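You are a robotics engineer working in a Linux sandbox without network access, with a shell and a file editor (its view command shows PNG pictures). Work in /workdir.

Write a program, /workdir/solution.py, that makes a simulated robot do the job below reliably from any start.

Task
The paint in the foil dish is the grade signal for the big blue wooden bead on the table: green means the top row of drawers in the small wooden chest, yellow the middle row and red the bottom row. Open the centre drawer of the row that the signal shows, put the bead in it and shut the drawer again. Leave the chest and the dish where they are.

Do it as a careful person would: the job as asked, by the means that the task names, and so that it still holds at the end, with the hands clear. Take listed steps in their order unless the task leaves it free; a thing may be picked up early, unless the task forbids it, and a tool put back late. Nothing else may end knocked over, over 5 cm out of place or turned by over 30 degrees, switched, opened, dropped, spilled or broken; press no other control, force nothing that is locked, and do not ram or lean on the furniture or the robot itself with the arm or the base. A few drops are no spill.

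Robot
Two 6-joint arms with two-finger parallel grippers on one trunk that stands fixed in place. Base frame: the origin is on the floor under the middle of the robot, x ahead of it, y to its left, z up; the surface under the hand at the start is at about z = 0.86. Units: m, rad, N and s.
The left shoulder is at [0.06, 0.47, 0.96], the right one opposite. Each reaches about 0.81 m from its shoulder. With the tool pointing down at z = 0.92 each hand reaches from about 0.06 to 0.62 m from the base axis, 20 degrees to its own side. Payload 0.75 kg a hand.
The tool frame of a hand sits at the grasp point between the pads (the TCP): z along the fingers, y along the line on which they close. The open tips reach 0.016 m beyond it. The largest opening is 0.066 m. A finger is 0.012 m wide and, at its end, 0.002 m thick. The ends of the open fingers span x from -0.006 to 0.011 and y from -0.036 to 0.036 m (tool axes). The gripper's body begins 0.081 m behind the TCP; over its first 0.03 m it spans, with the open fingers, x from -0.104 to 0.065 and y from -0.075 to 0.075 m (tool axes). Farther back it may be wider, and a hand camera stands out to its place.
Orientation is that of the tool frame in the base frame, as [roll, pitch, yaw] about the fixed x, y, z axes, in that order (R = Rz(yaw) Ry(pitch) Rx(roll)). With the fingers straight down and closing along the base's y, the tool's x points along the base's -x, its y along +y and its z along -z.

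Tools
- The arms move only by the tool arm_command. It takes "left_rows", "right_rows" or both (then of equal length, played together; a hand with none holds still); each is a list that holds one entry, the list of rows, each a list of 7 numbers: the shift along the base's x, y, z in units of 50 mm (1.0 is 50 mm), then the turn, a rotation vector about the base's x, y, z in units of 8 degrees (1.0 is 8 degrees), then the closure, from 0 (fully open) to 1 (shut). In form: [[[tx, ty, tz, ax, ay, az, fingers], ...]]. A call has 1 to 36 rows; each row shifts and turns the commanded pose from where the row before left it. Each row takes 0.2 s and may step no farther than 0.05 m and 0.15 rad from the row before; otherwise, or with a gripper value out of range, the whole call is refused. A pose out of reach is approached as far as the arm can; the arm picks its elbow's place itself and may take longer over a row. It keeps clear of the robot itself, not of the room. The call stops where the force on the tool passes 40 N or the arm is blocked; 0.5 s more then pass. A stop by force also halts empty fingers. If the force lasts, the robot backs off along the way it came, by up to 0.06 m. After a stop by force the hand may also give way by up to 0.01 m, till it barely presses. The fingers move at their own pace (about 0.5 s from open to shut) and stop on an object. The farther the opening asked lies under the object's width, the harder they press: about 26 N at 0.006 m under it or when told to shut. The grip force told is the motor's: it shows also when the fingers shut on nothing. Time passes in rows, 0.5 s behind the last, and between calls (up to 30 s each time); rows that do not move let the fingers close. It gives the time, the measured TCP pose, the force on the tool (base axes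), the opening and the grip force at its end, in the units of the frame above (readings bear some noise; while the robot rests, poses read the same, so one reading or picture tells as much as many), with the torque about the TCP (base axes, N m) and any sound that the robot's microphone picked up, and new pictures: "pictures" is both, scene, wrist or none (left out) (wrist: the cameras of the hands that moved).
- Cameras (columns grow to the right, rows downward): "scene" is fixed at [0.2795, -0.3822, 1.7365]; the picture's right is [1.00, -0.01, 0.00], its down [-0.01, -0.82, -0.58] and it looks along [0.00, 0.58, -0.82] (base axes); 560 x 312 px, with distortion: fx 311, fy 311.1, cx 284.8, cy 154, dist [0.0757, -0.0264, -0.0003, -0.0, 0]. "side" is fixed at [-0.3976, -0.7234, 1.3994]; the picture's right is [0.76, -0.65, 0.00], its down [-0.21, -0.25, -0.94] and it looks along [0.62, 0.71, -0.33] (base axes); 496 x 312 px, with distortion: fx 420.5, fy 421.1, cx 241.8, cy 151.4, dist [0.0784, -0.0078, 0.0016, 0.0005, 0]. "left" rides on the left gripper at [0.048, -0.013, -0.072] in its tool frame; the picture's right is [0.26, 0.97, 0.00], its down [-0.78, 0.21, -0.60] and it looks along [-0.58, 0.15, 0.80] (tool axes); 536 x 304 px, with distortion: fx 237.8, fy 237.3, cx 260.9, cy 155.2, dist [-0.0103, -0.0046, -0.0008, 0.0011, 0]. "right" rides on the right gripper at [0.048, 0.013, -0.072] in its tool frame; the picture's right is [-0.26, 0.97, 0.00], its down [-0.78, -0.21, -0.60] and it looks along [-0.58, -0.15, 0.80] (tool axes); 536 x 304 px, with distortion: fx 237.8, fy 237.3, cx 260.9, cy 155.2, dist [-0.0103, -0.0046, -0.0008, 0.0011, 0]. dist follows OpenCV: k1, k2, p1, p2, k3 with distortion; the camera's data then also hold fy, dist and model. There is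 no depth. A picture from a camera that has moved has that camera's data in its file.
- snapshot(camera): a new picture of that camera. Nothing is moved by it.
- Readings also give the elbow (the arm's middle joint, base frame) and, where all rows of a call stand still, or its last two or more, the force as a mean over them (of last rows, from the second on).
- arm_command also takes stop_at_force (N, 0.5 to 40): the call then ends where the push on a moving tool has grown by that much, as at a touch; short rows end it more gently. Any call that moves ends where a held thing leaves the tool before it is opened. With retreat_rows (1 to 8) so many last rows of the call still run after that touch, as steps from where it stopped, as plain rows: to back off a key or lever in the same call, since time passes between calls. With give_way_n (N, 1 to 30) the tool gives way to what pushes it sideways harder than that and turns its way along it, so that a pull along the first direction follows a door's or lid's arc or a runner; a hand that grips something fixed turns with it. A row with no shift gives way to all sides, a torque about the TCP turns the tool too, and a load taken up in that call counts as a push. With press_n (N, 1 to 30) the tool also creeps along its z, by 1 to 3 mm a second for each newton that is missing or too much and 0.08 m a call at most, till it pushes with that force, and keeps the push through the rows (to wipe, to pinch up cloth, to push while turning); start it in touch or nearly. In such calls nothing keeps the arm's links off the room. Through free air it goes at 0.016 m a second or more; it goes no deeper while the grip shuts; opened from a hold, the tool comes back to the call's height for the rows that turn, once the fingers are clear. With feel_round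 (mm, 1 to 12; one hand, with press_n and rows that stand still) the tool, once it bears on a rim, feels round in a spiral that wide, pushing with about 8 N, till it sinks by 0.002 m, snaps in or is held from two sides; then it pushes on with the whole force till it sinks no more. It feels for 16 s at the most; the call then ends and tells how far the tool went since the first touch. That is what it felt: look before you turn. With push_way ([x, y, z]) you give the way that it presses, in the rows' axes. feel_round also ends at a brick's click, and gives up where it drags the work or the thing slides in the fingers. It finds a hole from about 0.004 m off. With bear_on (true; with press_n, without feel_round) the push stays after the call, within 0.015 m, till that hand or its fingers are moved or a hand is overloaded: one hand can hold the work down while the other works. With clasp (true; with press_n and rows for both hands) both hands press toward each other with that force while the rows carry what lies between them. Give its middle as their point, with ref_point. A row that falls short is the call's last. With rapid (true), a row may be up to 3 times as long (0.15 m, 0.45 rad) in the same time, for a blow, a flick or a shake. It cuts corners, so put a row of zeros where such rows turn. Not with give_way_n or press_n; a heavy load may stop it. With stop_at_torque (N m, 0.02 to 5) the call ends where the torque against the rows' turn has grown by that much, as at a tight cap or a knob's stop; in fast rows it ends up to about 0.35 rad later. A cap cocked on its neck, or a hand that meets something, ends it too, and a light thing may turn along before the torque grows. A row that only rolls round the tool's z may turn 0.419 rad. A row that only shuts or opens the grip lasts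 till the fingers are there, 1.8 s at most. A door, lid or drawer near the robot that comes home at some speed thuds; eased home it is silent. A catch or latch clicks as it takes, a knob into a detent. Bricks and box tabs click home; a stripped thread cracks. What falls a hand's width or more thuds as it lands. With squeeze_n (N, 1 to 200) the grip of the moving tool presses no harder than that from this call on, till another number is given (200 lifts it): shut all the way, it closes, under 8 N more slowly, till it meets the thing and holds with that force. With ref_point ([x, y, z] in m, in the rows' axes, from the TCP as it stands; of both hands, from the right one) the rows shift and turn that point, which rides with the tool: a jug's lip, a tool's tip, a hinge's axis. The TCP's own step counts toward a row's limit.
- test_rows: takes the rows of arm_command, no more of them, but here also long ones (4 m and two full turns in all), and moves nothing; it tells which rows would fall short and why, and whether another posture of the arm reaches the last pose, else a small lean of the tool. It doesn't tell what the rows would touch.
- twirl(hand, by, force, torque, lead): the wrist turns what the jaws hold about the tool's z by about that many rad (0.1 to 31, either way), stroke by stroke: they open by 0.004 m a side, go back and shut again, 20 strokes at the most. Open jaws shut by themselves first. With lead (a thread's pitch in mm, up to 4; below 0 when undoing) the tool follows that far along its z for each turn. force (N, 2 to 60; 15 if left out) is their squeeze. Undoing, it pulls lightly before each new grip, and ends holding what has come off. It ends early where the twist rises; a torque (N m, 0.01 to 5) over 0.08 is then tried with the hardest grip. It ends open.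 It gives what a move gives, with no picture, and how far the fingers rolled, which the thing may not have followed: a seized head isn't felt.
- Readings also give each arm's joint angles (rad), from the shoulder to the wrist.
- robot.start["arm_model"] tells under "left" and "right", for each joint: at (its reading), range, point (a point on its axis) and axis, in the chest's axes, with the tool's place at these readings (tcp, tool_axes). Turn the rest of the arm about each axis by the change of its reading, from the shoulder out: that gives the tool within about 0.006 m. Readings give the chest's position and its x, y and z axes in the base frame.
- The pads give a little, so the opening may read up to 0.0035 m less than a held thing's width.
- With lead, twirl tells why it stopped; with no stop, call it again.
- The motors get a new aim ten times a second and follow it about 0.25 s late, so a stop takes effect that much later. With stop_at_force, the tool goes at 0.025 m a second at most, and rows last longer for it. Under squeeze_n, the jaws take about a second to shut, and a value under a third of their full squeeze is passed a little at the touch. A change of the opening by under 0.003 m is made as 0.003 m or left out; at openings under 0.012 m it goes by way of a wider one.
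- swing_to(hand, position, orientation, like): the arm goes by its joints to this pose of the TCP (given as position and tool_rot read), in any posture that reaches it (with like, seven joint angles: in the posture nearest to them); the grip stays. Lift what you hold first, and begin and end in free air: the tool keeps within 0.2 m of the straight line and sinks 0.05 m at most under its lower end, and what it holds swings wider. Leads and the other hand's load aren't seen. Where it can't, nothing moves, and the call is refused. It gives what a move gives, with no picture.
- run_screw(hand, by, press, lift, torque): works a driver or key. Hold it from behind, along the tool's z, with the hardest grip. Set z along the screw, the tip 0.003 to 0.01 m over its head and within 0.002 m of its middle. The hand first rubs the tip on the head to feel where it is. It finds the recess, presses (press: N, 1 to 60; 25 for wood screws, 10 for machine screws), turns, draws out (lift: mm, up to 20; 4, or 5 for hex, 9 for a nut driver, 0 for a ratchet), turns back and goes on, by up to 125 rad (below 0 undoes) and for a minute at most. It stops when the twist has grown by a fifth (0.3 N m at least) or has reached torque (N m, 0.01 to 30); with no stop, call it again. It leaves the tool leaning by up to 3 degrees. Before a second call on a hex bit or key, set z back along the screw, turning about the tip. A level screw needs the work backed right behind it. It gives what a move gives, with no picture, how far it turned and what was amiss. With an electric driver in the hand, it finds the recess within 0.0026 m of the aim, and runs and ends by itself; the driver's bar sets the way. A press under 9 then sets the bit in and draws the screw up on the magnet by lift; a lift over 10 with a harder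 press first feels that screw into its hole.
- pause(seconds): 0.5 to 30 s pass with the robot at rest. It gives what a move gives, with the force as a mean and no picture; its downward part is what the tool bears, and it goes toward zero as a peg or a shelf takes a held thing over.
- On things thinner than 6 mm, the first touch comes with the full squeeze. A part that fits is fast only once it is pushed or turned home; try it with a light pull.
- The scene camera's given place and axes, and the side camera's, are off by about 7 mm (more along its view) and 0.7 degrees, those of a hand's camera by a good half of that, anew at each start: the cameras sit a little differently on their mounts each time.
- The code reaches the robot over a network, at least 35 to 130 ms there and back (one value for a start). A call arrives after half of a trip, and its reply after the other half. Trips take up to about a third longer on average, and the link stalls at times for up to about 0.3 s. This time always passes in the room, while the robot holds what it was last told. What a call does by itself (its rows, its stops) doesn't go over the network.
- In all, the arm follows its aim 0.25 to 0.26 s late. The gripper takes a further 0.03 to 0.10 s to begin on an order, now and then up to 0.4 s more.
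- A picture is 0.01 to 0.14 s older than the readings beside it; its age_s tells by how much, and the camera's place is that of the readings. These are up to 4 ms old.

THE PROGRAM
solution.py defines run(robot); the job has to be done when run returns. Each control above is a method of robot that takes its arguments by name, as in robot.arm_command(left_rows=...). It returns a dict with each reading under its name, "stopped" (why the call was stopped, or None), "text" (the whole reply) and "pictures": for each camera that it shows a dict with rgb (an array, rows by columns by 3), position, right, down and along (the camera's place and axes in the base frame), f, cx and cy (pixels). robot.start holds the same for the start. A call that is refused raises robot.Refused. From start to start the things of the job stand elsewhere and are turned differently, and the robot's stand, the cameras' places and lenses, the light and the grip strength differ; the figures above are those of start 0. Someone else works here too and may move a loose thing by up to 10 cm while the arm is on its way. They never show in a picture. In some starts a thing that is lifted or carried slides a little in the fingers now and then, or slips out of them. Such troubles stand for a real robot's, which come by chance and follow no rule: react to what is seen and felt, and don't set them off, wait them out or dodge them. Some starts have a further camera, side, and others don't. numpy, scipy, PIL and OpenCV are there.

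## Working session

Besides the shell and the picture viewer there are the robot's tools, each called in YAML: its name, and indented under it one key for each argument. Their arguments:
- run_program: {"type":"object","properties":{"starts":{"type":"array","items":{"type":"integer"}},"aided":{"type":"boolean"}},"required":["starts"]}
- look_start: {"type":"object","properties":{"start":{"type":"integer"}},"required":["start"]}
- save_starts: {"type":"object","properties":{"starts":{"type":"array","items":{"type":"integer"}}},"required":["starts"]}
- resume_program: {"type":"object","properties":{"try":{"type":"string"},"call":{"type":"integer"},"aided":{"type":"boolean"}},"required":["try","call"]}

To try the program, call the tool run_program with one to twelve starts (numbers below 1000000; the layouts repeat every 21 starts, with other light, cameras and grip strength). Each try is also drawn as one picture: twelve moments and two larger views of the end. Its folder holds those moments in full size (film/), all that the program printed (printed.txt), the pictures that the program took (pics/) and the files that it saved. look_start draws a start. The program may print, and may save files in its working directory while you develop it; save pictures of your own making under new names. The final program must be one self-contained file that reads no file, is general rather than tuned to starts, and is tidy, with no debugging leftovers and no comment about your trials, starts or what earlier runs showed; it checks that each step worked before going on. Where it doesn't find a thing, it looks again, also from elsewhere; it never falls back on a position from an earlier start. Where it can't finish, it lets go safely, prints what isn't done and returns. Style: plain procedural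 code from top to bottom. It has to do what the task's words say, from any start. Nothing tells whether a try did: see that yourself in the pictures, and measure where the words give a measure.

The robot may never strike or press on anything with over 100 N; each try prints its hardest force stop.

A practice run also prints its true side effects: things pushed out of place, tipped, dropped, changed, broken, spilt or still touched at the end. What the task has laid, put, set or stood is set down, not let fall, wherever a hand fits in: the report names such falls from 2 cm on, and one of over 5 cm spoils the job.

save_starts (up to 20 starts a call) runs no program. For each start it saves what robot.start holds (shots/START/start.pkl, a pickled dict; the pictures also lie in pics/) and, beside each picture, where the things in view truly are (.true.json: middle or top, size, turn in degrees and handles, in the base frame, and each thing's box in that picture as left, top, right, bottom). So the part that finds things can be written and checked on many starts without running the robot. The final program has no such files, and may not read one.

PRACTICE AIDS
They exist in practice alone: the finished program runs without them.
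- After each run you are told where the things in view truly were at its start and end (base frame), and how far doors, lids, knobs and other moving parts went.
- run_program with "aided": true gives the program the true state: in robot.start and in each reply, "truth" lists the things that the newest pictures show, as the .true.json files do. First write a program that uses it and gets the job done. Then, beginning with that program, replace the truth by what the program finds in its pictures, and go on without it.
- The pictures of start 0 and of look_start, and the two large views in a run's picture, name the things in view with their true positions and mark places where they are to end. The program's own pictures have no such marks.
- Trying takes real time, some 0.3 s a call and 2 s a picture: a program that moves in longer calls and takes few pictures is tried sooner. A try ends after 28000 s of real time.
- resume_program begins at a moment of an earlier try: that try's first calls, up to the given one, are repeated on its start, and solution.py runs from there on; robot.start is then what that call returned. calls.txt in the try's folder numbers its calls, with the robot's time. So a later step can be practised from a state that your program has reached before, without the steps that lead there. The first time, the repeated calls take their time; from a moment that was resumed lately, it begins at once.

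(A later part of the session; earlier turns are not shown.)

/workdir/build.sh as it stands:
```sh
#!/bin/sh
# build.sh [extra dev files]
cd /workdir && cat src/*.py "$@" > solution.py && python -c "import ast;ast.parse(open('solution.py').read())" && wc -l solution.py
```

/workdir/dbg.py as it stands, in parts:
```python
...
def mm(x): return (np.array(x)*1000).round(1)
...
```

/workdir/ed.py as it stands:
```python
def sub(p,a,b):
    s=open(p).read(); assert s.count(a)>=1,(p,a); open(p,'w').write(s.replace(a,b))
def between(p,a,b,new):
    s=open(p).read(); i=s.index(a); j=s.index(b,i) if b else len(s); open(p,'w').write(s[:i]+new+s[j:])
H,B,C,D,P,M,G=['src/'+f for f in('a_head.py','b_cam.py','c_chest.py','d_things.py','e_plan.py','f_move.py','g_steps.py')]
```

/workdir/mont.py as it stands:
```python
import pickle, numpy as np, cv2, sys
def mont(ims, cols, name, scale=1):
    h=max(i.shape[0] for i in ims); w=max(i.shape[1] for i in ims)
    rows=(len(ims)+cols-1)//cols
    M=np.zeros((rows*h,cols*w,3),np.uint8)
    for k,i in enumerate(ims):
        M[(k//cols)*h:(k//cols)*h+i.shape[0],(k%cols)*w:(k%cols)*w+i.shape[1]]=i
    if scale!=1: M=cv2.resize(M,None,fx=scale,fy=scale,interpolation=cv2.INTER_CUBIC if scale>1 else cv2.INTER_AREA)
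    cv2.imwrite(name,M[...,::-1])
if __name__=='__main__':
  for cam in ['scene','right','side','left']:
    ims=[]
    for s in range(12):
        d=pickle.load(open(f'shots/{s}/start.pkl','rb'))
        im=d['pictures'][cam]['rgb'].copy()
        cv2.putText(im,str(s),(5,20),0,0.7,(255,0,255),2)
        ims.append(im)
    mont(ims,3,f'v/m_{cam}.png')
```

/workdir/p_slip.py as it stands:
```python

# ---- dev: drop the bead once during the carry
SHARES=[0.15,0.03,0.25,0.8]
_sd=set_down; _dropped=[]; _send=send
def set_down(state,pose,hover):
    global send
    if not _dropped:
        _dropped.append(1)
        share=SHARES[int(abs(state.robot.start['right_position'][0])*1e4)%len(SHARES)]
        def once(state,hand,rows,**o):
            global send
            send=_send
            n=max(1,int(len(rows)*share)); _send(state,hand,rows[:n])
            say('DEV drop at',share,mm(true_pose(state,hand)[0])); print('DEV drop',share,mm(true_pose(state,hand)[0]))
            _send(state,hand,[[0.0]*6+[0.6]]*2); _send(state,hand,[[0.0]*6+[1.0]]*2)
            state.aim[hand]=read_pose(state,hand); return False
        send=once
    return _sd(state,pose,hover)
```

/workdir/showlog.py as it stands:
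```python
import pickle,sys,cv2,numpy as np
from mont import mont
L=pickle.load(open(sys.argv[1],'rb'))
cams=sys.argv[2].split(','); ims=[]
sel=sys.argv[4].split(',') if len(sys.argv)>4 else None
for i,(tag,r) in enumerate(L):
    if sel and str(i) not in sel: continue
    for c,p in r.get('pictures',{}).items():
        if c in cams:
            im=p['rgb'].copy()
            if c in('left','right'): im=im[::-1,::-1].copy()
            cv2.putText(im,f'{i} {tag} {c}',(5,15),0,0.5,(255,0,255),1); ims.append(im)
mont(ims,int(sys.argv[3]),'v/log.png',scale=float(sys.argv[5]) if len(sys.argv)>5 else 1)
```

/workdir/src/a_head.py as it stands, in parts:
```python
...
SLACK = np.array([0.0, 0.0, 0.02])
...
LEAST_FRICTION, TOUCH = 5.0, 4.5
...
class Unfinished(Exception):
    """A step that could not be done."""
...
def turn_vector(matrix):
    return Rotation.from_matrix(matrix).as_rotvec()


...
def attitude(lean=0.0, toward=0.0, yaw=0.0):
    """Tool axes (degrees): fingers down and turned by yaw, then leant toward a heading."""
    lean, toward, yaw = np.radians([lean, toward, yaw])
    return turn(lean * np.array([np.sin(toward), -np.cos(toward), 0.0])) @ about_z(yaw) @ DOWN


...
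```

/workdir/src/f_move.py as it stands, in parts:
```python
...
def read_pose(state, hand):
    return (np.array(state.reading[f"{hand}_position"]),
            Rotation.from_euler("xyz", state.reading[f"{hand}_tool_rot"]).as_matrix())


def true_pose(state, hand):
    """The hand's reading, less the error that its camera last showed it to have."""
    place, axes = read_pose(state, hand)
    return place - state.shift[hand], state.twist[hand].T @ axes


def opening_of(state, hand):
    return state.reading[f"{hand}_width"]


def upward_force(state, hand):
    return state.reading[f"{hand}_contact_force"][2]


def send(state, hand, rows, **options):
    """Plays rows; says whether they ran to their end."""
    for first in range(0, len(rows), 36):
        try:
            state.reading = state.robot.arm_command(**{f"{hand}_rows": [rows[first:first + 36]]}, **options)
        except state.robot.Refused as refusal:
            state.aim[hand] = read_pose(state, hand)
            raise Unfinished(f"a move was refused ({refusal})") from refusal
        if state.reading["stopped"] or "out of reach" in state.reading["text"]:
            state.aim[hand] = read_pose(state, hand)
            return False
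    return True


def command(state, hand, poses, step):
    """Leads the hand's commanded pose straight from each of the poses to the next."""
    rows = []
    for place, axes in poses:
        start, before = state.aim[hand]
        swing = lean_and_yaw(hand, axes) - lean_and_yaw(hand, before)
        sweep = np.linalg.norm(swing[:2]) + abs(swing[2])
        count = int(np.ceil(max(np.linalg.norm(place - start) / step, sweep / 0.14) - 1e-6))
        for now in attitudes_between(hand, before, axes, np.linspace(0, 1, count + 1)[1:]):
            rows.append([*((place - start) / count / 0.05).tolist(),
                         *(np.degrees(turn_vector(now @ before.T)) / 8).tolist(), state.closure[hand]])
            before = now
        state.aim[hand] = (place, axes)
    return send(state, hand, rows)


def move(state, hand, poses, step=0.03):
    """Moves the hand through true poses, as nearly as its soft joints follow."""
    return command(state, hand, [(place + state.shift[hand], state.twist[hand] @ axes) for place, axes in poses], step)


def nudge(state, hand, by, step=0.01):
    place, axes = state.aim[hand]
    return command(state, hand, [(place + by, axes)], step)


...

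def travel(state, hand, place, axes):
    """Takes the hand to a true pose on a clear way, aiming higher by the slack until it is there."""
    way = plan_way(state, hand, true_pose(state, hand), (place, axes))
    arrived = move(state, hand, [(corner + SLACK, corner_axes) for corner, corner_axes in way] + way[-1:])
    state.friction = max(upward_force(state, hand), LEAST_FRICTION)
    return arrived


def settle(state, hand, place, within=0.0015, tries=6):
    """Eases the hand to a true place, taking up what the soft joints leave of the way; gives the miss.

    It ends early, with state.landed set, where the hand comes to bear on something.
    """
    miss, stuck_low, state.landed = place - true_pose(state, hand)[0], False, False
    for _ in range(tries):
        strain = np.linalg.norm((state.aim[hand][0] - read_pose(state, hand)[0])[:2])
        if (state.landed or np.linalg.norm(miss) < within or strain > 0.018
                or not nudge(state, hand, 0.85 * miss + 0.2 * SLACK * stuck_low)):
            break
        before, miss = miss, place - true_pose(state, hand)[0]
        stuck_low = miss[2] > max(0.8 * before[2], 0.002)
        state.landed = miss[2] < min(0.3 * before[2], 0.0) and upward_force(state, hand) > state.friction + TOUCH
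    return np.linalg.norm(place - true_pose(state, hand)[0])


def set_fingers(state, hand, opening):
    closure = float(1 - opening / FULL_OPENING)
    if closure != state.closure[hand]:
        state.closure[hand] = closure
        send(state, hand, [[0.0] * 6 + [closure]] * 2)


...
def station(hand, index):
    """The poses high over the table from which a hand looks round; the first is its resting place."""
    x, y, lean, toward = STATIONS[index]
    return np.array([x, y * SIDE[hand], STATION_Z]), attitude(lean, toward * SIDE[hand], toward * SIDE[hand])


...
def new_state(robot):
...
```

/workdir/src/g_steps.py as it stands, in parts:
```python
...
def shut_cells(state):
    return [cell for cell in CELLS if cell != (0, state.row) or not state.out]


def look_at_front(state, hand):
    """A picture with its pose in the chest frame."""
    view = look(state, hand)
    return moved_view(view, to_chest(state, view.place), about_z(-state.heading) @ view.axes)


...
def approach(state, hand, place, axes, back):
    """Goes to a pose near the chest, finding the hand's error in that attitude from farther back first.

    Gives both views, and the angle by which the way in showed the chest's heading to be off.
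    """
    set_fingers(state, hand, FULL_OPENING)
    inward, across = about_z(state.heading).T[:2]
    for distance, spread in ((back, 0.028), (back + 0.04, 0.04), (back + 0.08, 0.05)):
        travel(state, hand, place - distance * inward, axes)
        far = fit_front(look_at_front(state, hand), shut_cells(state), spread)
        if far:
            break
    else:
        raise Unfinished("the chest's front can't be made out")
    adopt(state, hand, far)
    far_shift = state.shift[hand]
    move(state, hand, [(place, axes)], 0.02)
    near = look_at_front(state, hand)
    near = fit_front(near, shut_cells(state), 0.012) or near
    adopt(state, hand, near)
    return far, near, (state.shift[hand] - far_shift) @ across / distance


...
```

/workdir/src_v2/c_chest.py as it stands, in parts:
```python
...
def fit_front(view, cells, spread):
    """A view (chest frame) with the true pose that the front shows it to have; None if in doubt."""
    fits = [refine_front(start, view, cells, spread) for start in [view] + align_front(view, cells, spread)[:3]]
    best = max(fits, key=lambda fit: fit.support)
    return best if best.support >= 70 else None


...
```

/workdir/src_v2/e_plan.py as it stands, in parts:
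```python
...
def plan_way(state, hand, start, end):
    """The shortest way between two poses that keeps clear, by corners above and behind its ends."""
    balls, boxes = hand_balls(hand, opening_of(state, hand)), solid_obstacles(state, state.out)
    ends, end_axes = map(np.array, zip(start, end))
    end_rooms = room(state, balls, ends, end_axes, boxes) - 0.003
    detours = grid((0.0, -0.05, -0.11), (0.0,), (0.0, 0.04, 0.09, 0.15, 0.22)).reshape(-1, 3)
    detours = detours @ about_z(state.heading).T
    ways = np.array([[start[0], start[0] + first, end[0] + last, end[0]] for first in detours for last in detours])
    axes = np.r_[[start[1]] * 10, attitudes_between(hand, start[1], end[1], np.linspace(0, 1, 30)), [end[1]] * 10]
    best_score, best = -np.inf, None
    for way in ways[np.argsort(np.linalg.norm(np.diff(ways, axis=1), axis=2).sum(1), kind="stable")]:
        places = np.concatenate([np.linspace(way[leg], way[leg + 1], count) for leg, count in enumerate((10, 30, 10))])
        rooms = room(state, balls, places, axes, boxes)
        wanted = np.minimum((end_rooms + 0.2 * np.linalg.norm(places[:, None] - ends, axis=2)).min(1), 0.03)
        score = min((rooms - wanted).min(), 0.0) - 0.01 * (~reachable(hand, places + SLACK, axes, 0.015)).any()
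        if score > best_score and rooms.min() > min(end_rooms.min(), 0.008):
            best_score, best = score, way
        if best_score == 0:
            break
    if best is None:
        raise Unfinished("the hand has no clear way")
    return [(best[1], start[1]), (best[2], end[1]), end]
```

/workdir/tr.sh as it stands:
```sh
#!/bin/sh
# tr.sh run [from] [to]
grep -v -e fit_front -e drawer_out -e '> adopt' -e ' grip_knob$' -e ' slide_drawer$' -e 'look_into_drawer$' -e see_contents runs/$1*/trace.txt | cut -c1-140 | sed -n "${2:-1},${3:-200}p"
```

View /workdir/runs/014_start26/film.png

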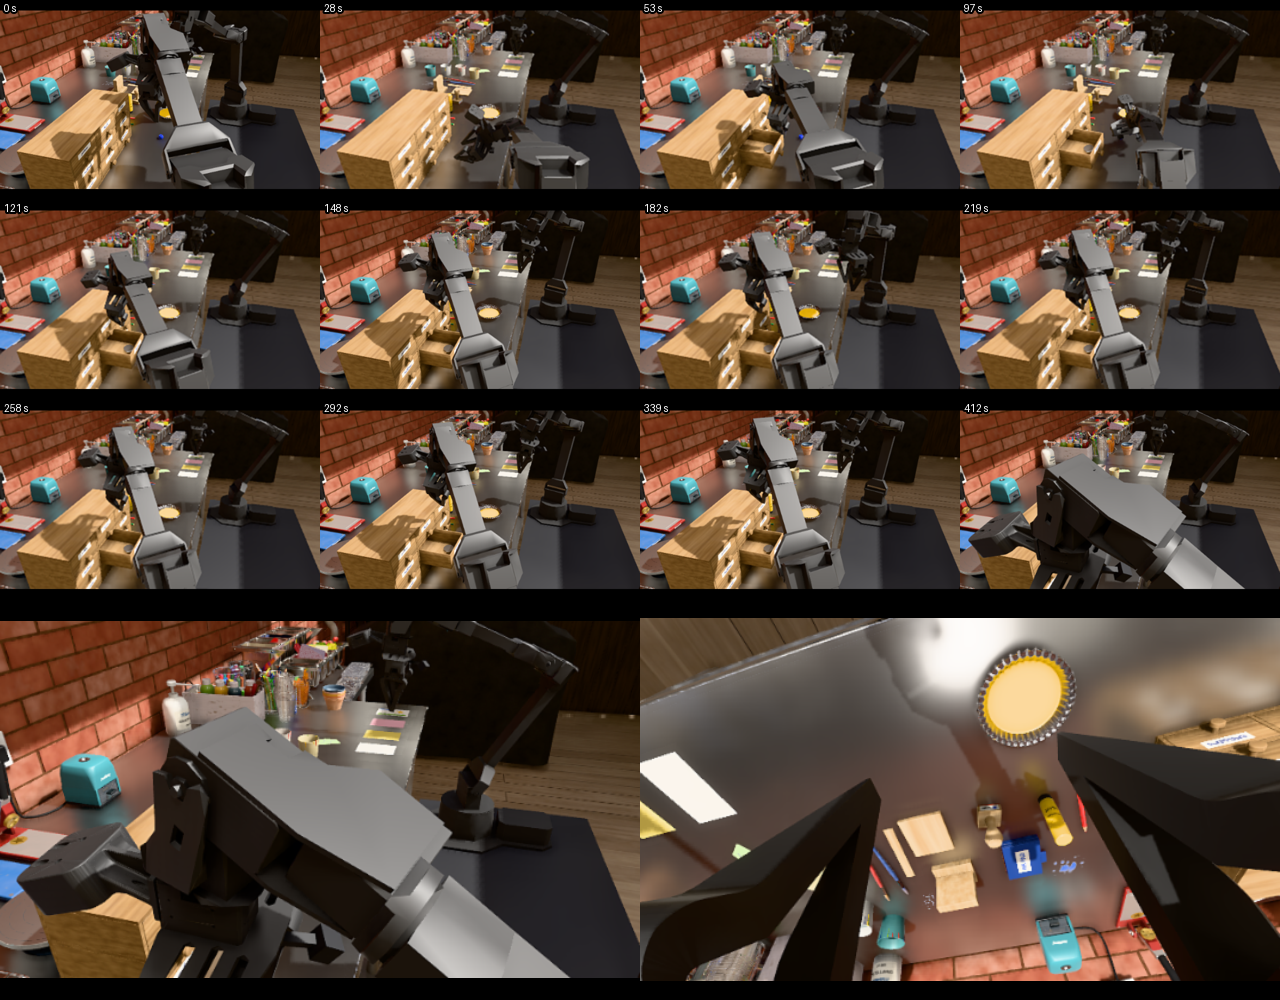

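```bash
cd /workdir && cat > p_swing.py <<'E'

def run(robot):
    state=new_state(robot); h='left'
    def show(t): print(t,'lead',mm(state.aim[h][0]-read_pose(state,h)[0]),'rot',np.degrees(turn_vector(state.aim[h][1]@read_pose(state,h)[1].T)),'read',mm(read_pose(state,h)[0]),state.reading['time'],state.reading.get('stopped'))
    def sync():
        r=state.reading; p=read_pose(state,h)
        try:
            state.reading=robot.swing_to(hand=h,position=r[h+'_position'],orientation=r[h+'_tool_rot'],like=r[h+'_joint angles'])
            print('   ',[l for l in state.reading['text'].split('\n') if ':' not in l or 'swing' in l])
        except robot.Refused as e: print('refused',e)
        state.aim[h]=p
    move(state,'right',[station('right',0)])
    move(state,h,[(np.array([0.3,0.0,1.12]),attitude(20,-20,-20))]); show('there')
    nudge(state,h,np.array([0,0,-0.04])); show('down')
    nudge(state,h,np.array([0,0,0.04])); show('up')
    sync(); show('sync')
    nudge(state,h,np.array([0,0,-0.04])); show('down')
    nudge(state,h,np.array([0,0,0.04])); show('up')
    nudge(state,h,np.array([0.1,-0.1,0.15]),0.03); show('far'); print([l for l in state.reading['text'].split('\n') if 'reach' in l])
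    sync(); show('sync')
    nudge(state,h,np.array([-0.06,0.06,0.0])); nudge(state,h,np.array([0,0,-0.05])); show('down')
    set_fingers(state,h,0.0); sync(); show('sync'); print(opening_of(state,h))
    move(state,h,[(np.array([0.28,-0.05,0.90]),attitude(30,-30,-30))]); nudge(state,h,np.array([0,0,-0.08]),0.005); show('table'); print(state.reading['left_contact_force'],state.reading['text'][-700:])
    sync(); show('sync'); print(state.reading['left_contact_force'])
    nudge(state,h,np.array([0,0,0.1])); show('up');  nudge(state,h,np.array([0,0,-0.05])); show('down')
E
./build.sh dbg.py p_swing.py; python showlog.py runs/014_start26/log.pkl left 1 282 1
```

```text
1318 solution.py
```

run_program:
  starts: [26]
  aided: true

```text
start 26: the program ran to its end; ended at 28 s after 18 calls; force stops 1, the hardest at 46 N; side effects: none; picture: runs/015_start26/film.png
truly, at the start (base frame, m): blanks drawer middle [0.535, 0.04, 0.949], slid to 0.0 (shut 0.0, open 0.11); big bead middle [0.34, -0.16, 0.868], turned 180.0 degrees; pictures drawer middle [0.535, 0.164, 1.013], slid to 0.0 (shut 0.0, open 0.11); beads drawer middle [0.535, 0.04, 1.013], slid to 0.0 (shut 0.0, open 0.11); badges drawer middle [0.535, -0.084, 1.013], slid to 0.0 (shut 0.0, open 0.11); buttons drawer middle [0.535, 0.164, 0.949], slid to 0.0 (shut 0.0, open 0.11); pegs drawer middle [0.535, -0.084, 0.949], slid to 0.0 (shut 0.0, open 0.11); small wooden chest middle [0.54, 0.04, 0.959], turned 180.0 degrees; foil dish middle [0.35, -0.34, 0.872], turned 180.0 degrees; corks drawer middle [0.535, 0.164, 0.885], slid to 0.0 (shut 0.0, open 0.11); spools drawer middle [0.535, 0.04, 0.885], slid to 0.0 (shut 0.0, open 0.11); erasers drawer middle [0.535, -0.084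, 0.885], slid to 0.0 (shut 0.0, open 0.11); glue stick cap middle [0.54, -0.32, 0.943], turned -90.0 degrees; glue stick middle [0.54, -0.32, 0.904], turned -90.0 degrees; blunt pencil middle [0.558, -0.223, 0.864], turned -91.0 degrees; blunt pencil middle [0.578, -0.191, 0.864], turned -97.0 degrees
truly, at the end (base frame, m): blanks drawer middle [0.535, 0.04, 0.949], slid to 0.0 (shut 0.0, open 0.11); big bead middle [0.34, -0.16, 0.868], turned 180.0 degrees; pegs drawer middle [0.535, -0.084, 0.949], slid to 0.0 (shut 0.0, open 0.11); erasers drawer middle [0.535, -0.084, 0.885], slid to 0.0 (shut 0.0, open 0.11); spools drawer middle [0.535, 0.04, 0.885], slid to 0.0 (shut 0.0, open 0.11); badges drawer middle [0.535, -0.084, 1.013], slid to 0.0 (shut 0.0, open 0.11); beads drawer middle [0.535, 0.04, 1.013], slid to 0.0 (shut 0.0, open 0.11); small wooden chest middle [0.54, 0.04, 0.959], turned 180.0 degrees; foil dish middle [0.35, -0.34, 0.872], turned 180.0 degrees; buttons drawer middle [0.535, 0.164, 0.949], slid to 0.0 (shut 0.0, open 0.11); blunt pencil middle [0.558, -0.223, 0.864], turned -91.0 degrees; corks drawer middle [0.535, 0.164, 0.885], slid to 0.0 (shut 0.0, open 0.11); blunt pencil middle [0.578, -0.191, 0.864], turned -97.0 degrees; pictures drawer middle [0.535, 0.164, 1.013], slid to 0.0 (shut 0.0, open 0.11); blunt pencil middle [0.571, -0.259, 0.864], turned -82.0 degrees; glue stick cap middle [0.54, -0.32, 0.943], turned -90.0 degrees
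truly, parts that move: blanks drawer slides from 0 (shut) to 110 (open) mm: 0 at the start, 0 to 0 on the way, 0 at the end; pictures drawer slides from 0 (shut) to 110 (open) mm: 0 at the start, 0 to 0 on the way, 0 at the end; beads drawer slides from 0 (shut) to 110 (open) mm: 0 at the start, 0 to 0 on the way, 0 at the end; badges drawer slides from 0 (shut) to 110 (open) mm: 0 at the start, 0 to 0 on the way, 0 at the end; buttons drawer slides from 0 (shut) to 110 (open) mm: 0 at the start, 0 to 0 on the way, 0 at the end; pegs drawer slides from 0 (shut) to 110 (open) mm: 0 at the start, 0 to 0 on the way, 0 at the end; corks drawer slides from 0 (shut) to 110 (open) mm: 0 at the start, 0 to 0 on the way, 0 at the end; spools drawer slides from 0 (shut) to 110 (open) mm: 0 at the start, 0 to 0 on the way, 0 at the end
there lead [ 3.3 -4.7 -4.7] rot [ 0.3 -0.4  0.1] read [ 296.7    4.7 1124.7] 4.3 None
down lead [-0.1  2.5 15.3] rot [-1.6 -0.7  0.6] read [ 300.1   -2.5 1064.7] 5.8 None
up lead [ 2.2 -1.5 -1.5] rot [ 0.4 -0.2  0.4] read [ 297.8    1.5 1121.5] 7.1 None
    []
sync lead [-0.1  0.4  2.3] rot [-0.3 -0.1  0. ] read [ 297.9    1.1 1119.2] 7.9 None
down lead [-1.9  4.  24.2] rot [-2.8 -1.   0.2] read [ 299.7   -2.5 1057.3] 9.3 None
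up lead [0.1 0.3 7.3] rot [-0.9 -0.4 -0.1] read [ 297.7    1.2 1114.2] 10.7 None
far lead [0. 0. 0.] rot [0. 0. 0.] read [ 304.8   -7.3 1126.3] 11.6 None
['left hand out of reach, approached as far as the arm can: row 1 (row 1: the arm is stretched; short by 0.014 m and 0.0 rad)']
    []
sync lead [-0.4  1.3  6.9] rot [-0.8 -0.3 -0.1] read [ 305.2   -8.6 1119.4] 12.4 None
down lead [-0.8  2.5 18.8] rot [-2.4 -0.9 -0. ] read [ 245.6   50.2 1057.5] 16.4 None
    []
sync lead [0.2 0.2 1.4] rot [-0.2 -0.  -0.1] read [ 245.6   49.9 1055.7] 18.6 None
0.0
table lead [0. 0. 0.] rot [0. 0. 0.] read [277.6 -51.4 879.9] 23.3 stopped in row 11 (left hand): the force on the tool passed its limit at 46 N (the readings are from after the stop); the commanded pose is now the measured one
[-1.0, 2.0, 0.4] lbow: [0.117, 0.2641, 1.179]
right_position: [0.2479, -0.4216, 1.1637]
right_tool_rot: [3.133, 0.066, 3.141]
right_contact_force: [0.0, -0.7, 0.5]
right_moment: [0.04, 0.1, -0.03]
right_width: 0.066
right_grasp_force: 0.0
right_joint angles: [0.26, -0.52, 0.0, 1.703, -0.009, 1.892, 0.257]
right_elbow: [-0.0338, -0.4949, 1.2499]
left joints allow a turn about the tool's z of: [4.014, -1.92]
chest position: [-0.0001, 0.0, 0.9599]
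chest axes: [[1.0, 0.0, 0.0], [0.0, 1.0, 0.0001], [0.0, -0.0001, 1.0]]
stops so far: 1, the hardest at 46 N
stopped in row 11 (left hand): the force on the tool passed its limit at 46 N (the readings are from after the stop); the commanded pose is now the measured one
    []
sync lead [-0.5 -0.1  0.1] rot [-0.1  0.  -0.1] read [278.1 -51.3 879.8] 24.1 None
[0.8, 2.3, 7.3]
up lead [ 1.9 -4.6 31.6] rot [-3.3 -0.9 -0.2] read [275.7 -46.8 948.3] 26.7 None
down lead [ 0.8 -1.   1.5] rot [-0.4 -0.3 -0.2] read [276.8 -50.4 928.4] 28.3 None
```

View /workdir/v/log.png

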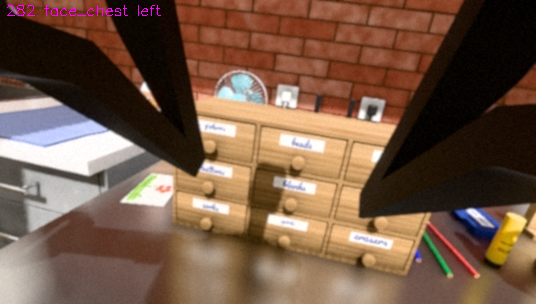

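```bash
cd /workdir && python - <<'E'
from ed import *
between(M,'def send(','def command(','''def send(state, hand, rows, **options):
    """Plays rows; says whether they ran to their end. If not, the commanded pose becomes the measured one."""
    try:
        for first in range(0, len(rows), 36):
            state.reading = state.robot.arm_command(**{f"{hand}_rows": [rows[first:first + 36]]}, **options)
            if state.reading["stopped"] or "out of reach" in state.reading["text"]:
                state.aim[hand] = read_pose(state, hand)
                if not state.reading["stopped"]:
                    state.robot.swing_to(hand=hand, position=state.reading[f"{hand}_position"],
                                         orientation=state.reading[f"{hand}_tool_rot"],
                                         like=state.reading[f"{hand}_joint angles"])
                return False
    except state.robot.Refused as refusal:
        state.aim[hand] = read_pose(state, hand)
        raise Unfinished(f"a move was refused ({refusal})") from refusal
    return True


''')
between(M,'def travel(','def settle(','''def travel(state, hand, place, axes):
    """Takes the hand to a true pose on a clear way; at the end of its reach it goes on to the next corner."""
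    arrived = move(state, hand, plan_way(state, hand, true_pose(state, hand), (place, axes)))
    if not arrived and not state.reading["stopped"]:
        for corner in plan_way(state, hand, true_pose(state, hand), (place, axes)):
            arrived = move(state, hand, [corner])
            if state.reading["stopped"]:
                break
    state.friction = max(upward_force(state, hand), LEAST_FRICTION)
    return arrived


''')
sub(P,'''    return [(best[1], start[1]), (best[2], end[1]), end]''','''    return [(best[1] + SLACK, start[1]), (best[2] + SLACK, end[1]), (end[0] + SLACK, end[1]), end]''')
sub(P,'''    """The shortest way between two poses that keeps clear, by corners above and behind its ends."""''',
'''    """The corners of the shortest clear way between two poses, higher by the slack until its end."""''')
sub(G,'''        travel(state, hand, place - distance * inward, axes)
        far = fit_front(look_at_front(state, hand), shut_cells(state), spread)
''','''        far = (travel(state, hand, place - distance * inward, axes)
               and fit_front(look_at_front(state, hand), shut_cells(state), spread))
''')
sub(G,'''    move(state, hand, [(place, axes)], 0.02)
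''','''    arrived = move(state, hand, [(place, axes)], 0.02)
''')
sub(G,'''(state.shift[hand] - far_shift) @ across / distance''','''(state.shift[hand] - far_shift) @ across / distance if arrived else 0.0''')
sub('p_slip.py','''            state.aim[hand]=read_pose(state,hand); return False''','''            r=state.reading; state.aim[hand]=read_pose(state,hand)
            state.reading=dict(state.robot.swing_to(hand=hand,position=r[hand+'_position'],orientation=r[hand+'_tool_rot'],like=r[hand+'_joint angles']),stopped='dev'); return False''')
sub('p_slip.py','[0.15,0.03,0.25,0.8]','[0.15,0.03,0.25,0.1]')
sub('p_slip.py','''_send(state,hand,[[0.0]*6+[0.6]]*2)''','''_send(state,hand,[[0.0]*6+[0.65]]*2)''')
E
./build.sh dbg.py p_slip.py
```

```text
1320 solution.py
```

run_program:
  starts: [26,29,31]
  aided: true

```text
start 26: the program ran to its end; ended at 220 s after 126 calls; force stops 0; side effects: none; picture: runs/016_start26/film.png
truly, at the start (base frame, m): blanks drawer middle [0.535, 0.04, 0.949], slid to 0.0 (shut 0.0, open 0.11); big bead middle [0.34, -0.16, 0.868], turned 180.0 degrees; pictures drawer middle [0.535, 0.164, 1.013], slid to 0.0 (shut 0.0, open 0.11); beads drawer middle [0.535, 0.04, 1.013], slid to 0.0 (shut 0.0, open 0.11); badges drawer middle [0.535, -0.084, 1.013], slid to 0.0 (shut 0.0, open 0.11); buttons drawer middle [0.535, 0.164, 0.949], slid to 0.0 (shut 0.0, open 0.11); pegs drawer middle [0.535, -0.084, 0.949], slid to 0.0 (shut 0.0, open 0.11); small wooden chest middle [0.54, 0.04, 0.959], turned 180.0 degrees; foil dish middle [0.35, -0.34, 0.872], turned 180.0 degrees; corks drawer middle [0.535, 0.164, 0.885], slid to 0.0 (shut 0.0, open 0.11); spools drawer middle [0.535, 0.04, 0.885],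 slid to 0.0 (shut 0.0, open 0.11); erasers drawer middle [0.535, -0.084, 0.885], slid to 0.0 (shut 0.0, open 0.11); glue stick cap middle [0.54, -0.32, 0.943], turned -90.0 degrees; glue stick middle [0.54, -0.32, 0.904], turned -90.0 degrees; blunt pencil middle [0.558, -0.223, 0.864], turned -91.0 degrees; blunt pencil middle [0.578, -0.191, 0.864], turned -97.0 degrees
truly, at the end (base frame, m): blanks drawer middle [0.536, 0.039, 0.949], slid to 0.0 (shut 0.0, open 0.11); big bead middle [0.569, 0.039, 0.943], turned 59.0 degrees; foil dish middle [0.35, -0.34, 0.872], turned 180.0 degrees; glue stick cap middle [0.54, -0.32, 0.943], turned -90.0 degrees; rubber stamp middle [0.54, -0.42, 0.899], turned -102.0 degrees; glue stick middle [0.54, -0.32, 0.904], turned -90.0 degrees; pictures drawer middle [0.535, 0.163, 1.013], slid to 0.0 (shut 0.0, open 0.11); buttons drawer middle [0.535, 0.163, 0.949], slid to 0.0 (shut 0.0, open 0.11); flower painting middle [0.555, 0.32, 0.86], turned -169.0 degrees; wooden plaque middle [0.56, -0.54, 0.864], turned 180.0 degrees
truly, parts that move: blanks drawer slides from 0 (shut) to 110 (open) mm: 0 at the start, 0 to 103.3 on the way, 0 at the end; pictures drawer slides from 0 (shut) to 110 (open) mm: 0 at the start, 0 to 0 on the way, 0 at the end; beads drawer slides from 0 (shut) to 110 (open) mm: 0 at the start, 0 to 0 on the way, 0 at the end; badges drawer slides from 0 (shut) to 110 (open) mm: 0 at the start, 0 to 0 on the way, 0 at the end; buttons drawer slides from 0 (shut) to 110 (open) mm: 0 at the start, 0 to 0 on the way, 0 at the end; pegs drawer slides from 0 (shut) to 110 (open) mm: 0 at the start, 0 to 0 on the way, 0 at the end; corks drawer slides from 0 (shut) to 110 (open) mm: 0 at the start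, 0 to 0 on the way, 0 at the end; spools drawer slides from 0 (shut) to 110 (open) mm: 0 at the start, 0 to 0 on the way, 0 at the end
The paint is yellow.
DEV drop 0.03 [ 312.9 -125.9  960.9]
The bead is in its drawer and the drawer is shut.
calls 127 time 219.9 cpu 45

start 29: the program ran to its end; ended at 218 s after 123 calls; force stops 0; side effects: none; picture: runs/016_start29/film.png
truly, at the start (base frame, m): blanks drawer middle [0.535, 0.04, 0.949], slid to 0.0 (shut 0.0, open 0.11); big bead middle [0.34, -0.16, 0.868], turned -180.0 degrees; badges drawer middle [0.535, -0.084, 1.013], slid to 0.0 (shut 0.0, open 0.11); pegs drawer middle [0.535, -0.084, 0.949], slid to 0.0 (shut 0.0, open 0.11); beads drawer middle [0.535, 0.04, 1.013], slid to 0.0 (shut 0.0, open 0.11); foil dish middle [0.35, -0.34, 0.872], turned -180.0 degrees; small wooden chest middle [0.54, 0.04, 0.959], turned -180.0 degrees; erasers drawer middle [0.535, -0.084, 0.885], slid to 0.0 (shut 0.0, open 0.11); glue stick cap middle [0.54, -0.32, 0.943], turned -90.0 degrees; pictures drawer middle [0.535, 0.164, 1.013], slid to 0.0 (shut 0.0, open 0.11); flower painting middle [0.555, 0.32, 0.86], turned -169.0 degrees; spools drawer middle [0.535, 0.04, 0.885], slid to 0.0 (shut 0.0, open 0.11); glue stick middle [0.54, -0.32, 0.904], turned -90.0 degrees; blunt pencil middle [0.558, -0.222, 0.864], turned -91.0 degrees; buttons drawer middle [0.535, 0.164, 0.949], slid to 0.0 (shut 0.0, open 0.11); blunt pencil middle [0.578, -0.191, 0.864], turned -97.0 degrees
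truly, at the end (base frame, m): blanks drawer middle [0.536, 0.038, 0.949], slid to 0.0 (shut 0.0, open 0.11); big bead middle [0.545, 0.037, 0.943], turned -158.0 degrees; foil dish middle [0.35, -0.34, 0.872], turned -180.0 degrees; glue stick cap middle [0.54, -0.32, 0.943], turned -90.0 degrees; rubber stamp middle [0.54, -0.42, 0.899], turned -102.0 degrees; glue stick middle [0.54, -0.32, 0.904], turned -90.0 degrees; pictures drawer middle [0.535, 0.162, 1.013], slid to 0.0 (shut 0.0, open 0.11); flower painting middle [0.555, 0.32, 0.86], turned -169.0 degrees; buttons drawer middle [0.535, 0.162, 0.949], slid to 0.0 (shut 0.0, open 0.11); wooden plaque middle [0.56, -0.54, 0.864], turned -180.0 degrees
truly, parts that move: blanks drawer slides from 0 (shut) to 110 (open) mm: 0 at the start, 0 to 103.3 on the way, 0 at the end; badges drawer slides from 0 (shut) to 110 (open) mm: 0 at the start, 0 to 0 on the way, 0 at the end; pegs drawer slides from 0 (shut) to 110 (open) mm: 0 at the start, 0 to 0 on the way, 0 at the end; beads drawer slides from 0 (shut) to 110 (open) mm: 0 at the start, 0 to 0 on the way, 0 at the end; erasers drawer slides from 0 (shut) to 110 (open) mm: 0 at the start, 0 to 0 on the way, 0 at the end; pictures drawer slides from 0 (shut) to 110 (open) mm: 0 at the start, 0 to 0 on the way, 0 at the end; spools drawer slides from 0 (shut) to 110 (open) mm: 0 at the start, 0 to 0 on the way, 0 at the end; buttons drawer slides from 0 (shut) to 110 (open) mm: 0 at the start, 0 to 0 on the way, 0 at the end
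The paint is yellow.
DEV drop 0.03 [ 310.6 -125.8  955.9]
The bead is in its drawer and the drawer is shut.
calls 124 time 217.9 cpu 48

start 31: the program ran to its end; ended at 216 s after 121 calls; force stops 0; side effects: none; picture: runs/016_start31/film.png
truly, at the start (base frame, m): blanks drawer middle [0.535, 0.04, 0.949], slid to 0.0 (shut 0.0, open 0.11); big bead middle [0.34, -0.16, 0.868], turned -180.0 degrees; beads drawer middle [0.535, 0.04, 1.013], slid to 0.0 (shut 0.0, open 0.11); pictures drawer middle [0.535, 0.164, 1.013], slid to 0.0 (shut 0.0, open 0.11); badges drawer middle [0.535, -0.084, 1.013], slid to 0.0 (shut 0.0, open 0.11); buttons drawer middle [0.535, 0.164, 0.949], slid to 0.0 (shut 0.0, open 0.11); small wooden chest middle [0.54, 0.04, 0.959], turned -180.0 degrees; pegs drawer middle [0.535, -0.084, 0.949], slid to 0.0 (shut 0.0, open 0.11); foil dish middle [0.35, -0.34, 0.872], turned -180.0 degrees; spools drawer middle [0.535, 0.04, 0.885], slid to 0.0 (shut 0.0, open 0.11); corks drawer middle [0.535, 0.164, 0.885], slid to 0.0 (shut 0.0, open 0.11); erasers drawer middle [0.535, -0.084, 0.885], slid to 0.0 (shut 0.0, open 0.11); glue stick cap middle [0.54, -0.32, 0.943], turned -90.0 degrees; glue stick middle [0.54, -0.32, 0.904], turned -90.0 degrees; blunt pencil middle [0.558, -0.222, 0.864], turned -91.0 degrees; blunt pencil middle [0.578, -0.191, 0.864], turned -97.0 degrees
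truly, at the end (base frame, m): blanks drawer middle [0.535, 0.039, 0.949], slid to 0.0 (shut 0.0, open 0.11); big bead middle [0.542, 0.041, 0.943], turned -132.0 degrees; foil dish middle [0.35, -0.34, 0.872], turned -180.0 degrees; glue stick cap middle [0.54, -0.32, 0.943], turned -90.0 degrees; rubber stamp middle [0.54, -0.42, 0.899], turned -102.0 degrees; glue stick middle [0.54, -0.32, 0.904], turned -90.0 degrees; pictures drawer middle [0.535, 0.163, 1.013], slid to 0.0 (shut 0.0, open 0.11); buttons drawer middle [0.535, 0.163, 0.949], slid to 0.0 (shut 0.0, open 0.11); flower painting middle [0.555, 0.32, 0.86], turned -169.0 degrees; wooden plaque middle [0.56, -0.54, 0.864], turned -180.0 degrees
truly, parts that move: blanks drawer slides from 0 (shut) to 110 (open) mm: 0 at the start, 0 to 102.2 on the way, 0 at the end; beads drawer slides from 0 (shut) to 110 (open) mm: 0 at the start, 0 to 0 on the way, 0 at the end; pictures drawer slides from 0 (shut) to 110 (open) mm: 0 at the start, 0 to 0 on the way, 0 at the end; badges drawer slides from 0 (shut) to 110 (open) mm: 0 at the start, 0 to 0 on the way, 0 at the end; buttons drawer slides from 0 (shut) to 110 (open) mm: 0 at the start, 0 to 0 on the way, 0 at the end; pegs drawer slides from 0 (shut) to 110 (open) mm: 0 at the start, 0 to 0 on the way, 0 at the end; spools drawer slides from 0 (shut) to 110 (open) mm: 0 at the start, 0 to 0 on the way, 0 at the end; corks drawer slides from 0 (shut) to 110 (open) mm: 0 at the start, 0 to 0 on the way, 0 at the end
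The paint is yellow.
DEV drop 0.03 [ 303.6 -124.9  947.9]
The bead is in its drawer and the drawer is shut.
calls 122 time 216.0 cpu 44
```

```bash
cd /workdir && for s in 26 29 31; do echo == $s; ./tr.sh 016_start$s 1 200 | sed -n '/DEV drop/,/shut_drawer/p' | grep -v -e settle_repeats -e plan_release -e 'pick_bead$' -e 'set_down$' -e 'face_chest$' ; done
cat > p_row.py <<'E'

ROW_OF_COLOUR={"yellow":2 if int(__import__('time').time())<0 else ROWX}
E
sed -i 's/2 if int(__import__(.time.).time())<0 else ROWX/2/' p_row.py; cat p_row.py; ./build.sh dbg.py p_row.py
```

```text
== 26
 53   DEV drop at 0.03 [ 312.9 -125.9  960.9]
 58 -> set_down False
 58 bead_in_drawer
 61        TRUE big bead [263.   9. 868.] -180.0 0
 63 -> bead_in_drawer False
 63 search_bead
 74 -> search_bead True [269.   -1.3 868. ]
 78   -> sight_bead True [272.2   4.5 868. ] shiftz -4.1 in tool [-1.2 -1.2 93. ]
 80   -> settle miss 4.7 lead [ 1.7 -0.1 10.5] F [3.4, -10.4, 4.2]
 81   -> sight_bead True [272.    5.4 868. ] shiftz -3.6 in tool [ 1.8 -0.6 40.8]
 84   -> sight_bead True [272.3   5.9 868. ] shiftz -3.5 in tool [ 2.8 -0.8 18.5]
 87   -> settle miss 1.2 lead [2.5 0.4 3.9] F [3.4, -15.5, 11.2] LANDED
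 88   -> sight_bead True [272.3   5.4 868. ] shiftz -2.4 in tool [ 3.3 -0.2 11. ]
 90 -> pick_bead True w 0.0185 left at [-205.4  -35.7    8. ] lean 9 toward 60 yaw 60 score 28.5
100 -> set_down True
100 bead_in_drawer
103        TRUE big bead [465.  39. 943.] 59.0 180
105 -> bead_in_drawer True
105 shut_drawer
== 29
 53   DEV drop at 0.03 [ 310.6 -125.8  955.9]
 58 -> set_down False
 58 bead_in_drawer
 61        TRUE big bead [284. -31. 868.] 177.0 0
 63 -> bead_in_drawer False
 63 search_bead
 74 -> search_bead True [288.  -41.5 868. ]
 78   -> sight_bead True [288.1 -34.9 868. ] shiftz 7.3 in tool [ 2.   4.7 81.7]
 81   -> sight_bead True [288.3 -35.5 868. ] shiftz 6.0 in tool [ 3.8  0.1 47.3]
 84   -> sight_bead True [287.1 -36.  868. ] shiftz 5.8 in tool [ 3.6 -2.  19.5]
 86   -> sight_bead True [287.  -35.6 868. ] shiftz 5.8 in tool [ 2.4 -1.  10.6]
 88 -> pick_bead True w 0.0189 left at [-181.2  -75.7    8. ] lean 12 toward -10 yaw -25 score 27.8
 97 -> set_down True
 97 bead_in_drawer
100        TRUE big bead [441.  38. 943.] -159.0 0
102 -> bead_in_drawer True
102 shut_drawer
== 31
 52   DEV drop at 0.03 [ 303.6 -124.9  947.9]
 57 -> set_down False
 57 bead_in_drawer
 60        TRUE big bead [ 234. -102.  868.] 167.0 0
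 62 -> bead_in_drawer False
 62 search_bead
 67 -> search_bead True [ 231.8 -104.5  868. ]
 71   -> sight_bead True [ 231.3 -110.   868. ] shiftz 1.8 in tool [-0.4 -7.5 83.1]
 73   -> settle miss 3.2 lead [-2.6 -3.7  7.8] F [-6.9, 31.0, -5.5]
 74   -> sight_bead True [ 230.6 -109.8  868. ] shiftz 2.0 in tool [ 1.1 -0.9 43.7]
 78   -> sight_bead True [ 230.4 -109.6  868. ] shiftz 2.0 in tool [ 4.5  1.  19.5]
 81   -> sight_bead True [ 230.2 -109.2  868. ] shiftz 1.9 in tool [ 4.  -0.2 10. ]
 83 -> pick_bead True w 0.0186 left at [-233.6 -135.     8. ] lean 12 toward -50 yaw -50 score 28.4
 96 -> set_down True
 96 bead_in_drawer
 99        TRUE big bead [439.  40. 943.] -133.0 0
101 -> bead_in_drawer True
101 shut_drawer

ROW_OF_COLOUR={"yellow":2}
1303 solution.py
```

run_program:
  starts: [32,33]
  aided: true

```text
start 32: the program ran to its end; ended at 134 s after 83 calls; force stops 0; side effects: none; picture: runs/017_start32/film.png
truly, at the start (base frame, m): blanks drawer middle [0.535, 0.04, 0.949], slid to 0.0 (shut 0.0, open 0.11); big bead middle [0.34, -0.16, 0.868], turned 180.0 degrees; badges drawer middle [0.535, -0.084, 1.013], slid to 0.0 (shut 0.0, open 0.11); pictures drawer middle [0.535, 0.164, 1.013], slid to 0.0 (shut 0.0, open 0.11); beads drawer middle [0.535, 0.04, 1.013], slid to 0.0 (shut 0.0, open 0.11); pegs drawer middle [0.535, -0.084, 0.949], slid to 0.0 (shut 0.0, open 0.11); buttons drawer middle [0.535, 0.164, 0.949], slid to 0.0 (shut 0.0, open 0.11); small wooden chest middle [0.54, 0.04, 0.959], turned 180.0 degrees; erasers drawer middle [0.535, -0.084, 0.885], slid to 0.0 (shut 0.0, open 0.11); corks drawer middle [0.535, 0.164, 0.885], slid to 0.0 (shut 0.0, open 0.11); spools drawer middle [0.535, 0.04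, 0.885], slid to 0.0 (shut 0.0, open 0.11); foil dish middle [0.35, -0.34, 0.872], turned 180.0 degrees; glue stick cap middle [0.54, -0.32, 0.943], turned -90.0 degrees; blunt pencil middle [0.558, -0.223, 0.864], turned -91.0 degrees; blunt pencil middle [0.578, -0.191, 0.864], turned -97.0 degrees; glue stick middle [0.54, -0.32, 0.904], turned -90.0 degrees
truly, at the end (base frame, m): blanks drawer middle [0.535, 0.04, 0.949], slid to 0.0 (shut 0.0, open 0.11); big bead middle [0.539, 0.043, 1.007], turned 143.0 degrees; foil dish middle [0.35, -0.34, 0.872], turned 180.0 degrees; glue stick cap middle [0.54, -0.32, 0.943], turned -90.0 degrees; rubber stamp middle [0.54, -0.42, 0.899], turned -102.0 degrees; glue stick middle [0.54, -0.32, 0.904], turned -90.0 degrees; pictures drawer middle [0.535, 0.164, 1.013], slid to 0.0 (shut 0.0, open 0.11); flower painting middle [0.555, 0.32, 0.86], turned -169.0 degrees
truly, parts that move: blanks drawer slides from 0 (shut) to 110 (open) mm: 0 at the start, 0 to 0 on the way, 0 at the end; badges drawer slides from 0 (shut) to 110 (open) mm: 0 at the start, 0 to 0 on the way, 0 at the end; pictures drawer slides from 0 (shut) to 110 (open) mm: 0 at the start, 0 to 0 on the way, 0 at the end; beads drawer slides from 0 (shut) to 110 (open) mm: 0 at the start, 0 to 102.3 on the way, 0 at the end; pegs drawer slides from 0 (shut) to 110 (open) mm: 0 at the start, 0 to 0 on the way, 0 at the end; buttons drawer slides from 0 (shut) to 110 (open) mm: 0 at the start, 0 to 0 on the way, 0 at the end; erasers drawer slides from 0 (shut) to 110 (open) mm: 0 at the start, 0 to 0 on the way, 0 at the end; corks drawer slides from 0 (shut) to 110 (open) mm: 0 at the start, 0 to 0 on the way, 0 at the end
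The paint is yellow.
The bead is in its drawer and the drawer is shut.
calls 84 time 134.0 cpu 17

start 33: the program ran to its end; ended at 141 s after 86 calls; force stops 0; side effects: none; picture: runs/017_start33/film.png
truly, at the start (base frame, m): blanks drawer middle [0.535, 0.04, 0.949], slid to 0.0 (shut 0.0, open 0.11); big bead middle [0.34, -0.16, 0.868], turned -180.0 degrees; badges drawer middle [0.535, -0.084, 1.013], slid to 0.0 (shut 0.0, open 0.11); pictures drawer middle [0.535, 0.164, 1.013], slid to 0.0 (shut 0.0, open 0.11); beads drawer middle [0.535, 0.04, 1.013], slid to 0.0 (shut 0.0, open 0.11); pegs drawer middle [0.535, -0.084, 0.949], slid to 0.0 (shut 0.0, open 0.11); buttons drawer middle [0.535, 0.164, 0.949], slid to 0.0 (shut 0.0, open 0.11); small wooden chest middle [0.54, 0.04, 0.959], turned -180.0 degrees; foil dish middle [0.35, -0.34, 0.872], turned -180.0 degrees; erasers drawer middle [0.535, -0.084, 0.885], slid to 0.0 (shut 0.0, open 0.11); corks drawer middle [0.535, 0.164, 0.885], slid to 0.0 (shut 0.0, open 0.11); glue stick cap middle [0.54, -0.32, 0.943], turned -90.0 degrees; spools drawer middle [0.535, 0.04, 0.885], slid to 0.0 (shut 0.0, open 0.11); blunt pencil middle [0.558, -0.222, 0.864], turned -91.0 degrees; glue stick middle [0.54, -0.32, 0.904], turned -90.0 degrees; blunt pencil middle [0.578, -0.191, 0.864], turned -97.0 degrees
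truly, at the end (base frame, m): blanks drawer middle [0.535, 0.039, 0.949], slid to 0.0 (shut 0.0, open 0.11); big bead middle [0.533, 0.045, 1.009], turned 21.0 degrees; foil dish middle [0.35, -0.34, 0.872], turned -180.0 degrees; glue stick cap middle [0.54, -0.32, 0.943], turned -90.0 degrees; rubber stamp middle [0.54, -0.42, 0.899], turned -102.0 degrees; glue stick middle [0.54, -0.32, 0.904], turned -90.0 degrees; pictures drawer middle [0.535, 0.163, 1.013], slid to 0.0 (shut 0.0, open 0.11); flower painting middle [0.555, 0.32, 0.86], turned -169.0 degrees; buttons drawer middle [0.535, 0.163, 0.949], slid to 0.0 (shut 0.0, open 0.11); wooden plaque middle [0.56, -0.54, 0.864], turned -180.0 degrees
truly, parts that move: blanks drawer slides from 0 (shut) to 110 (open) mm: 0 at the start, 0 to 0 on the way, 0 at the end; badges drawer slides from 0 (shut) to 110 (open) mm: 0 at the start, 0 to 0 on the way, 0 at the end; pictures drawer slides from 0 (shut) to 110 (open) mm: 0 at the start, 0 to 0 on the way, 0 at the end; beads drawer slides from 0 (shut) to 110 (open) mm: 0 at the start, 0 to 101.8 on the way, 0 at the end; pegs drawer slides from 0 (shut) to 110 (open) mm: 0 at the start, 0 to 0 on the way, 0 at the end; buttons drawer slides from 0 (shut) to 110 (open) mm: 0 at the start, 0 to 0 on the way, 0 at the end; erasers drawer slides from 0 (shut) to 110 (open) mm: 0 at the start, 0 to 0 on the way, 0 at the end; corks drawer slides from 0 (shut) to 110 (open) mm: 0 at the start, 0 to 0 on the way, 0 at the end
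The paint is yellow.
The bead is in its drawer and the drawer is shut.
calls 87 time 141.3 cpu 17
```

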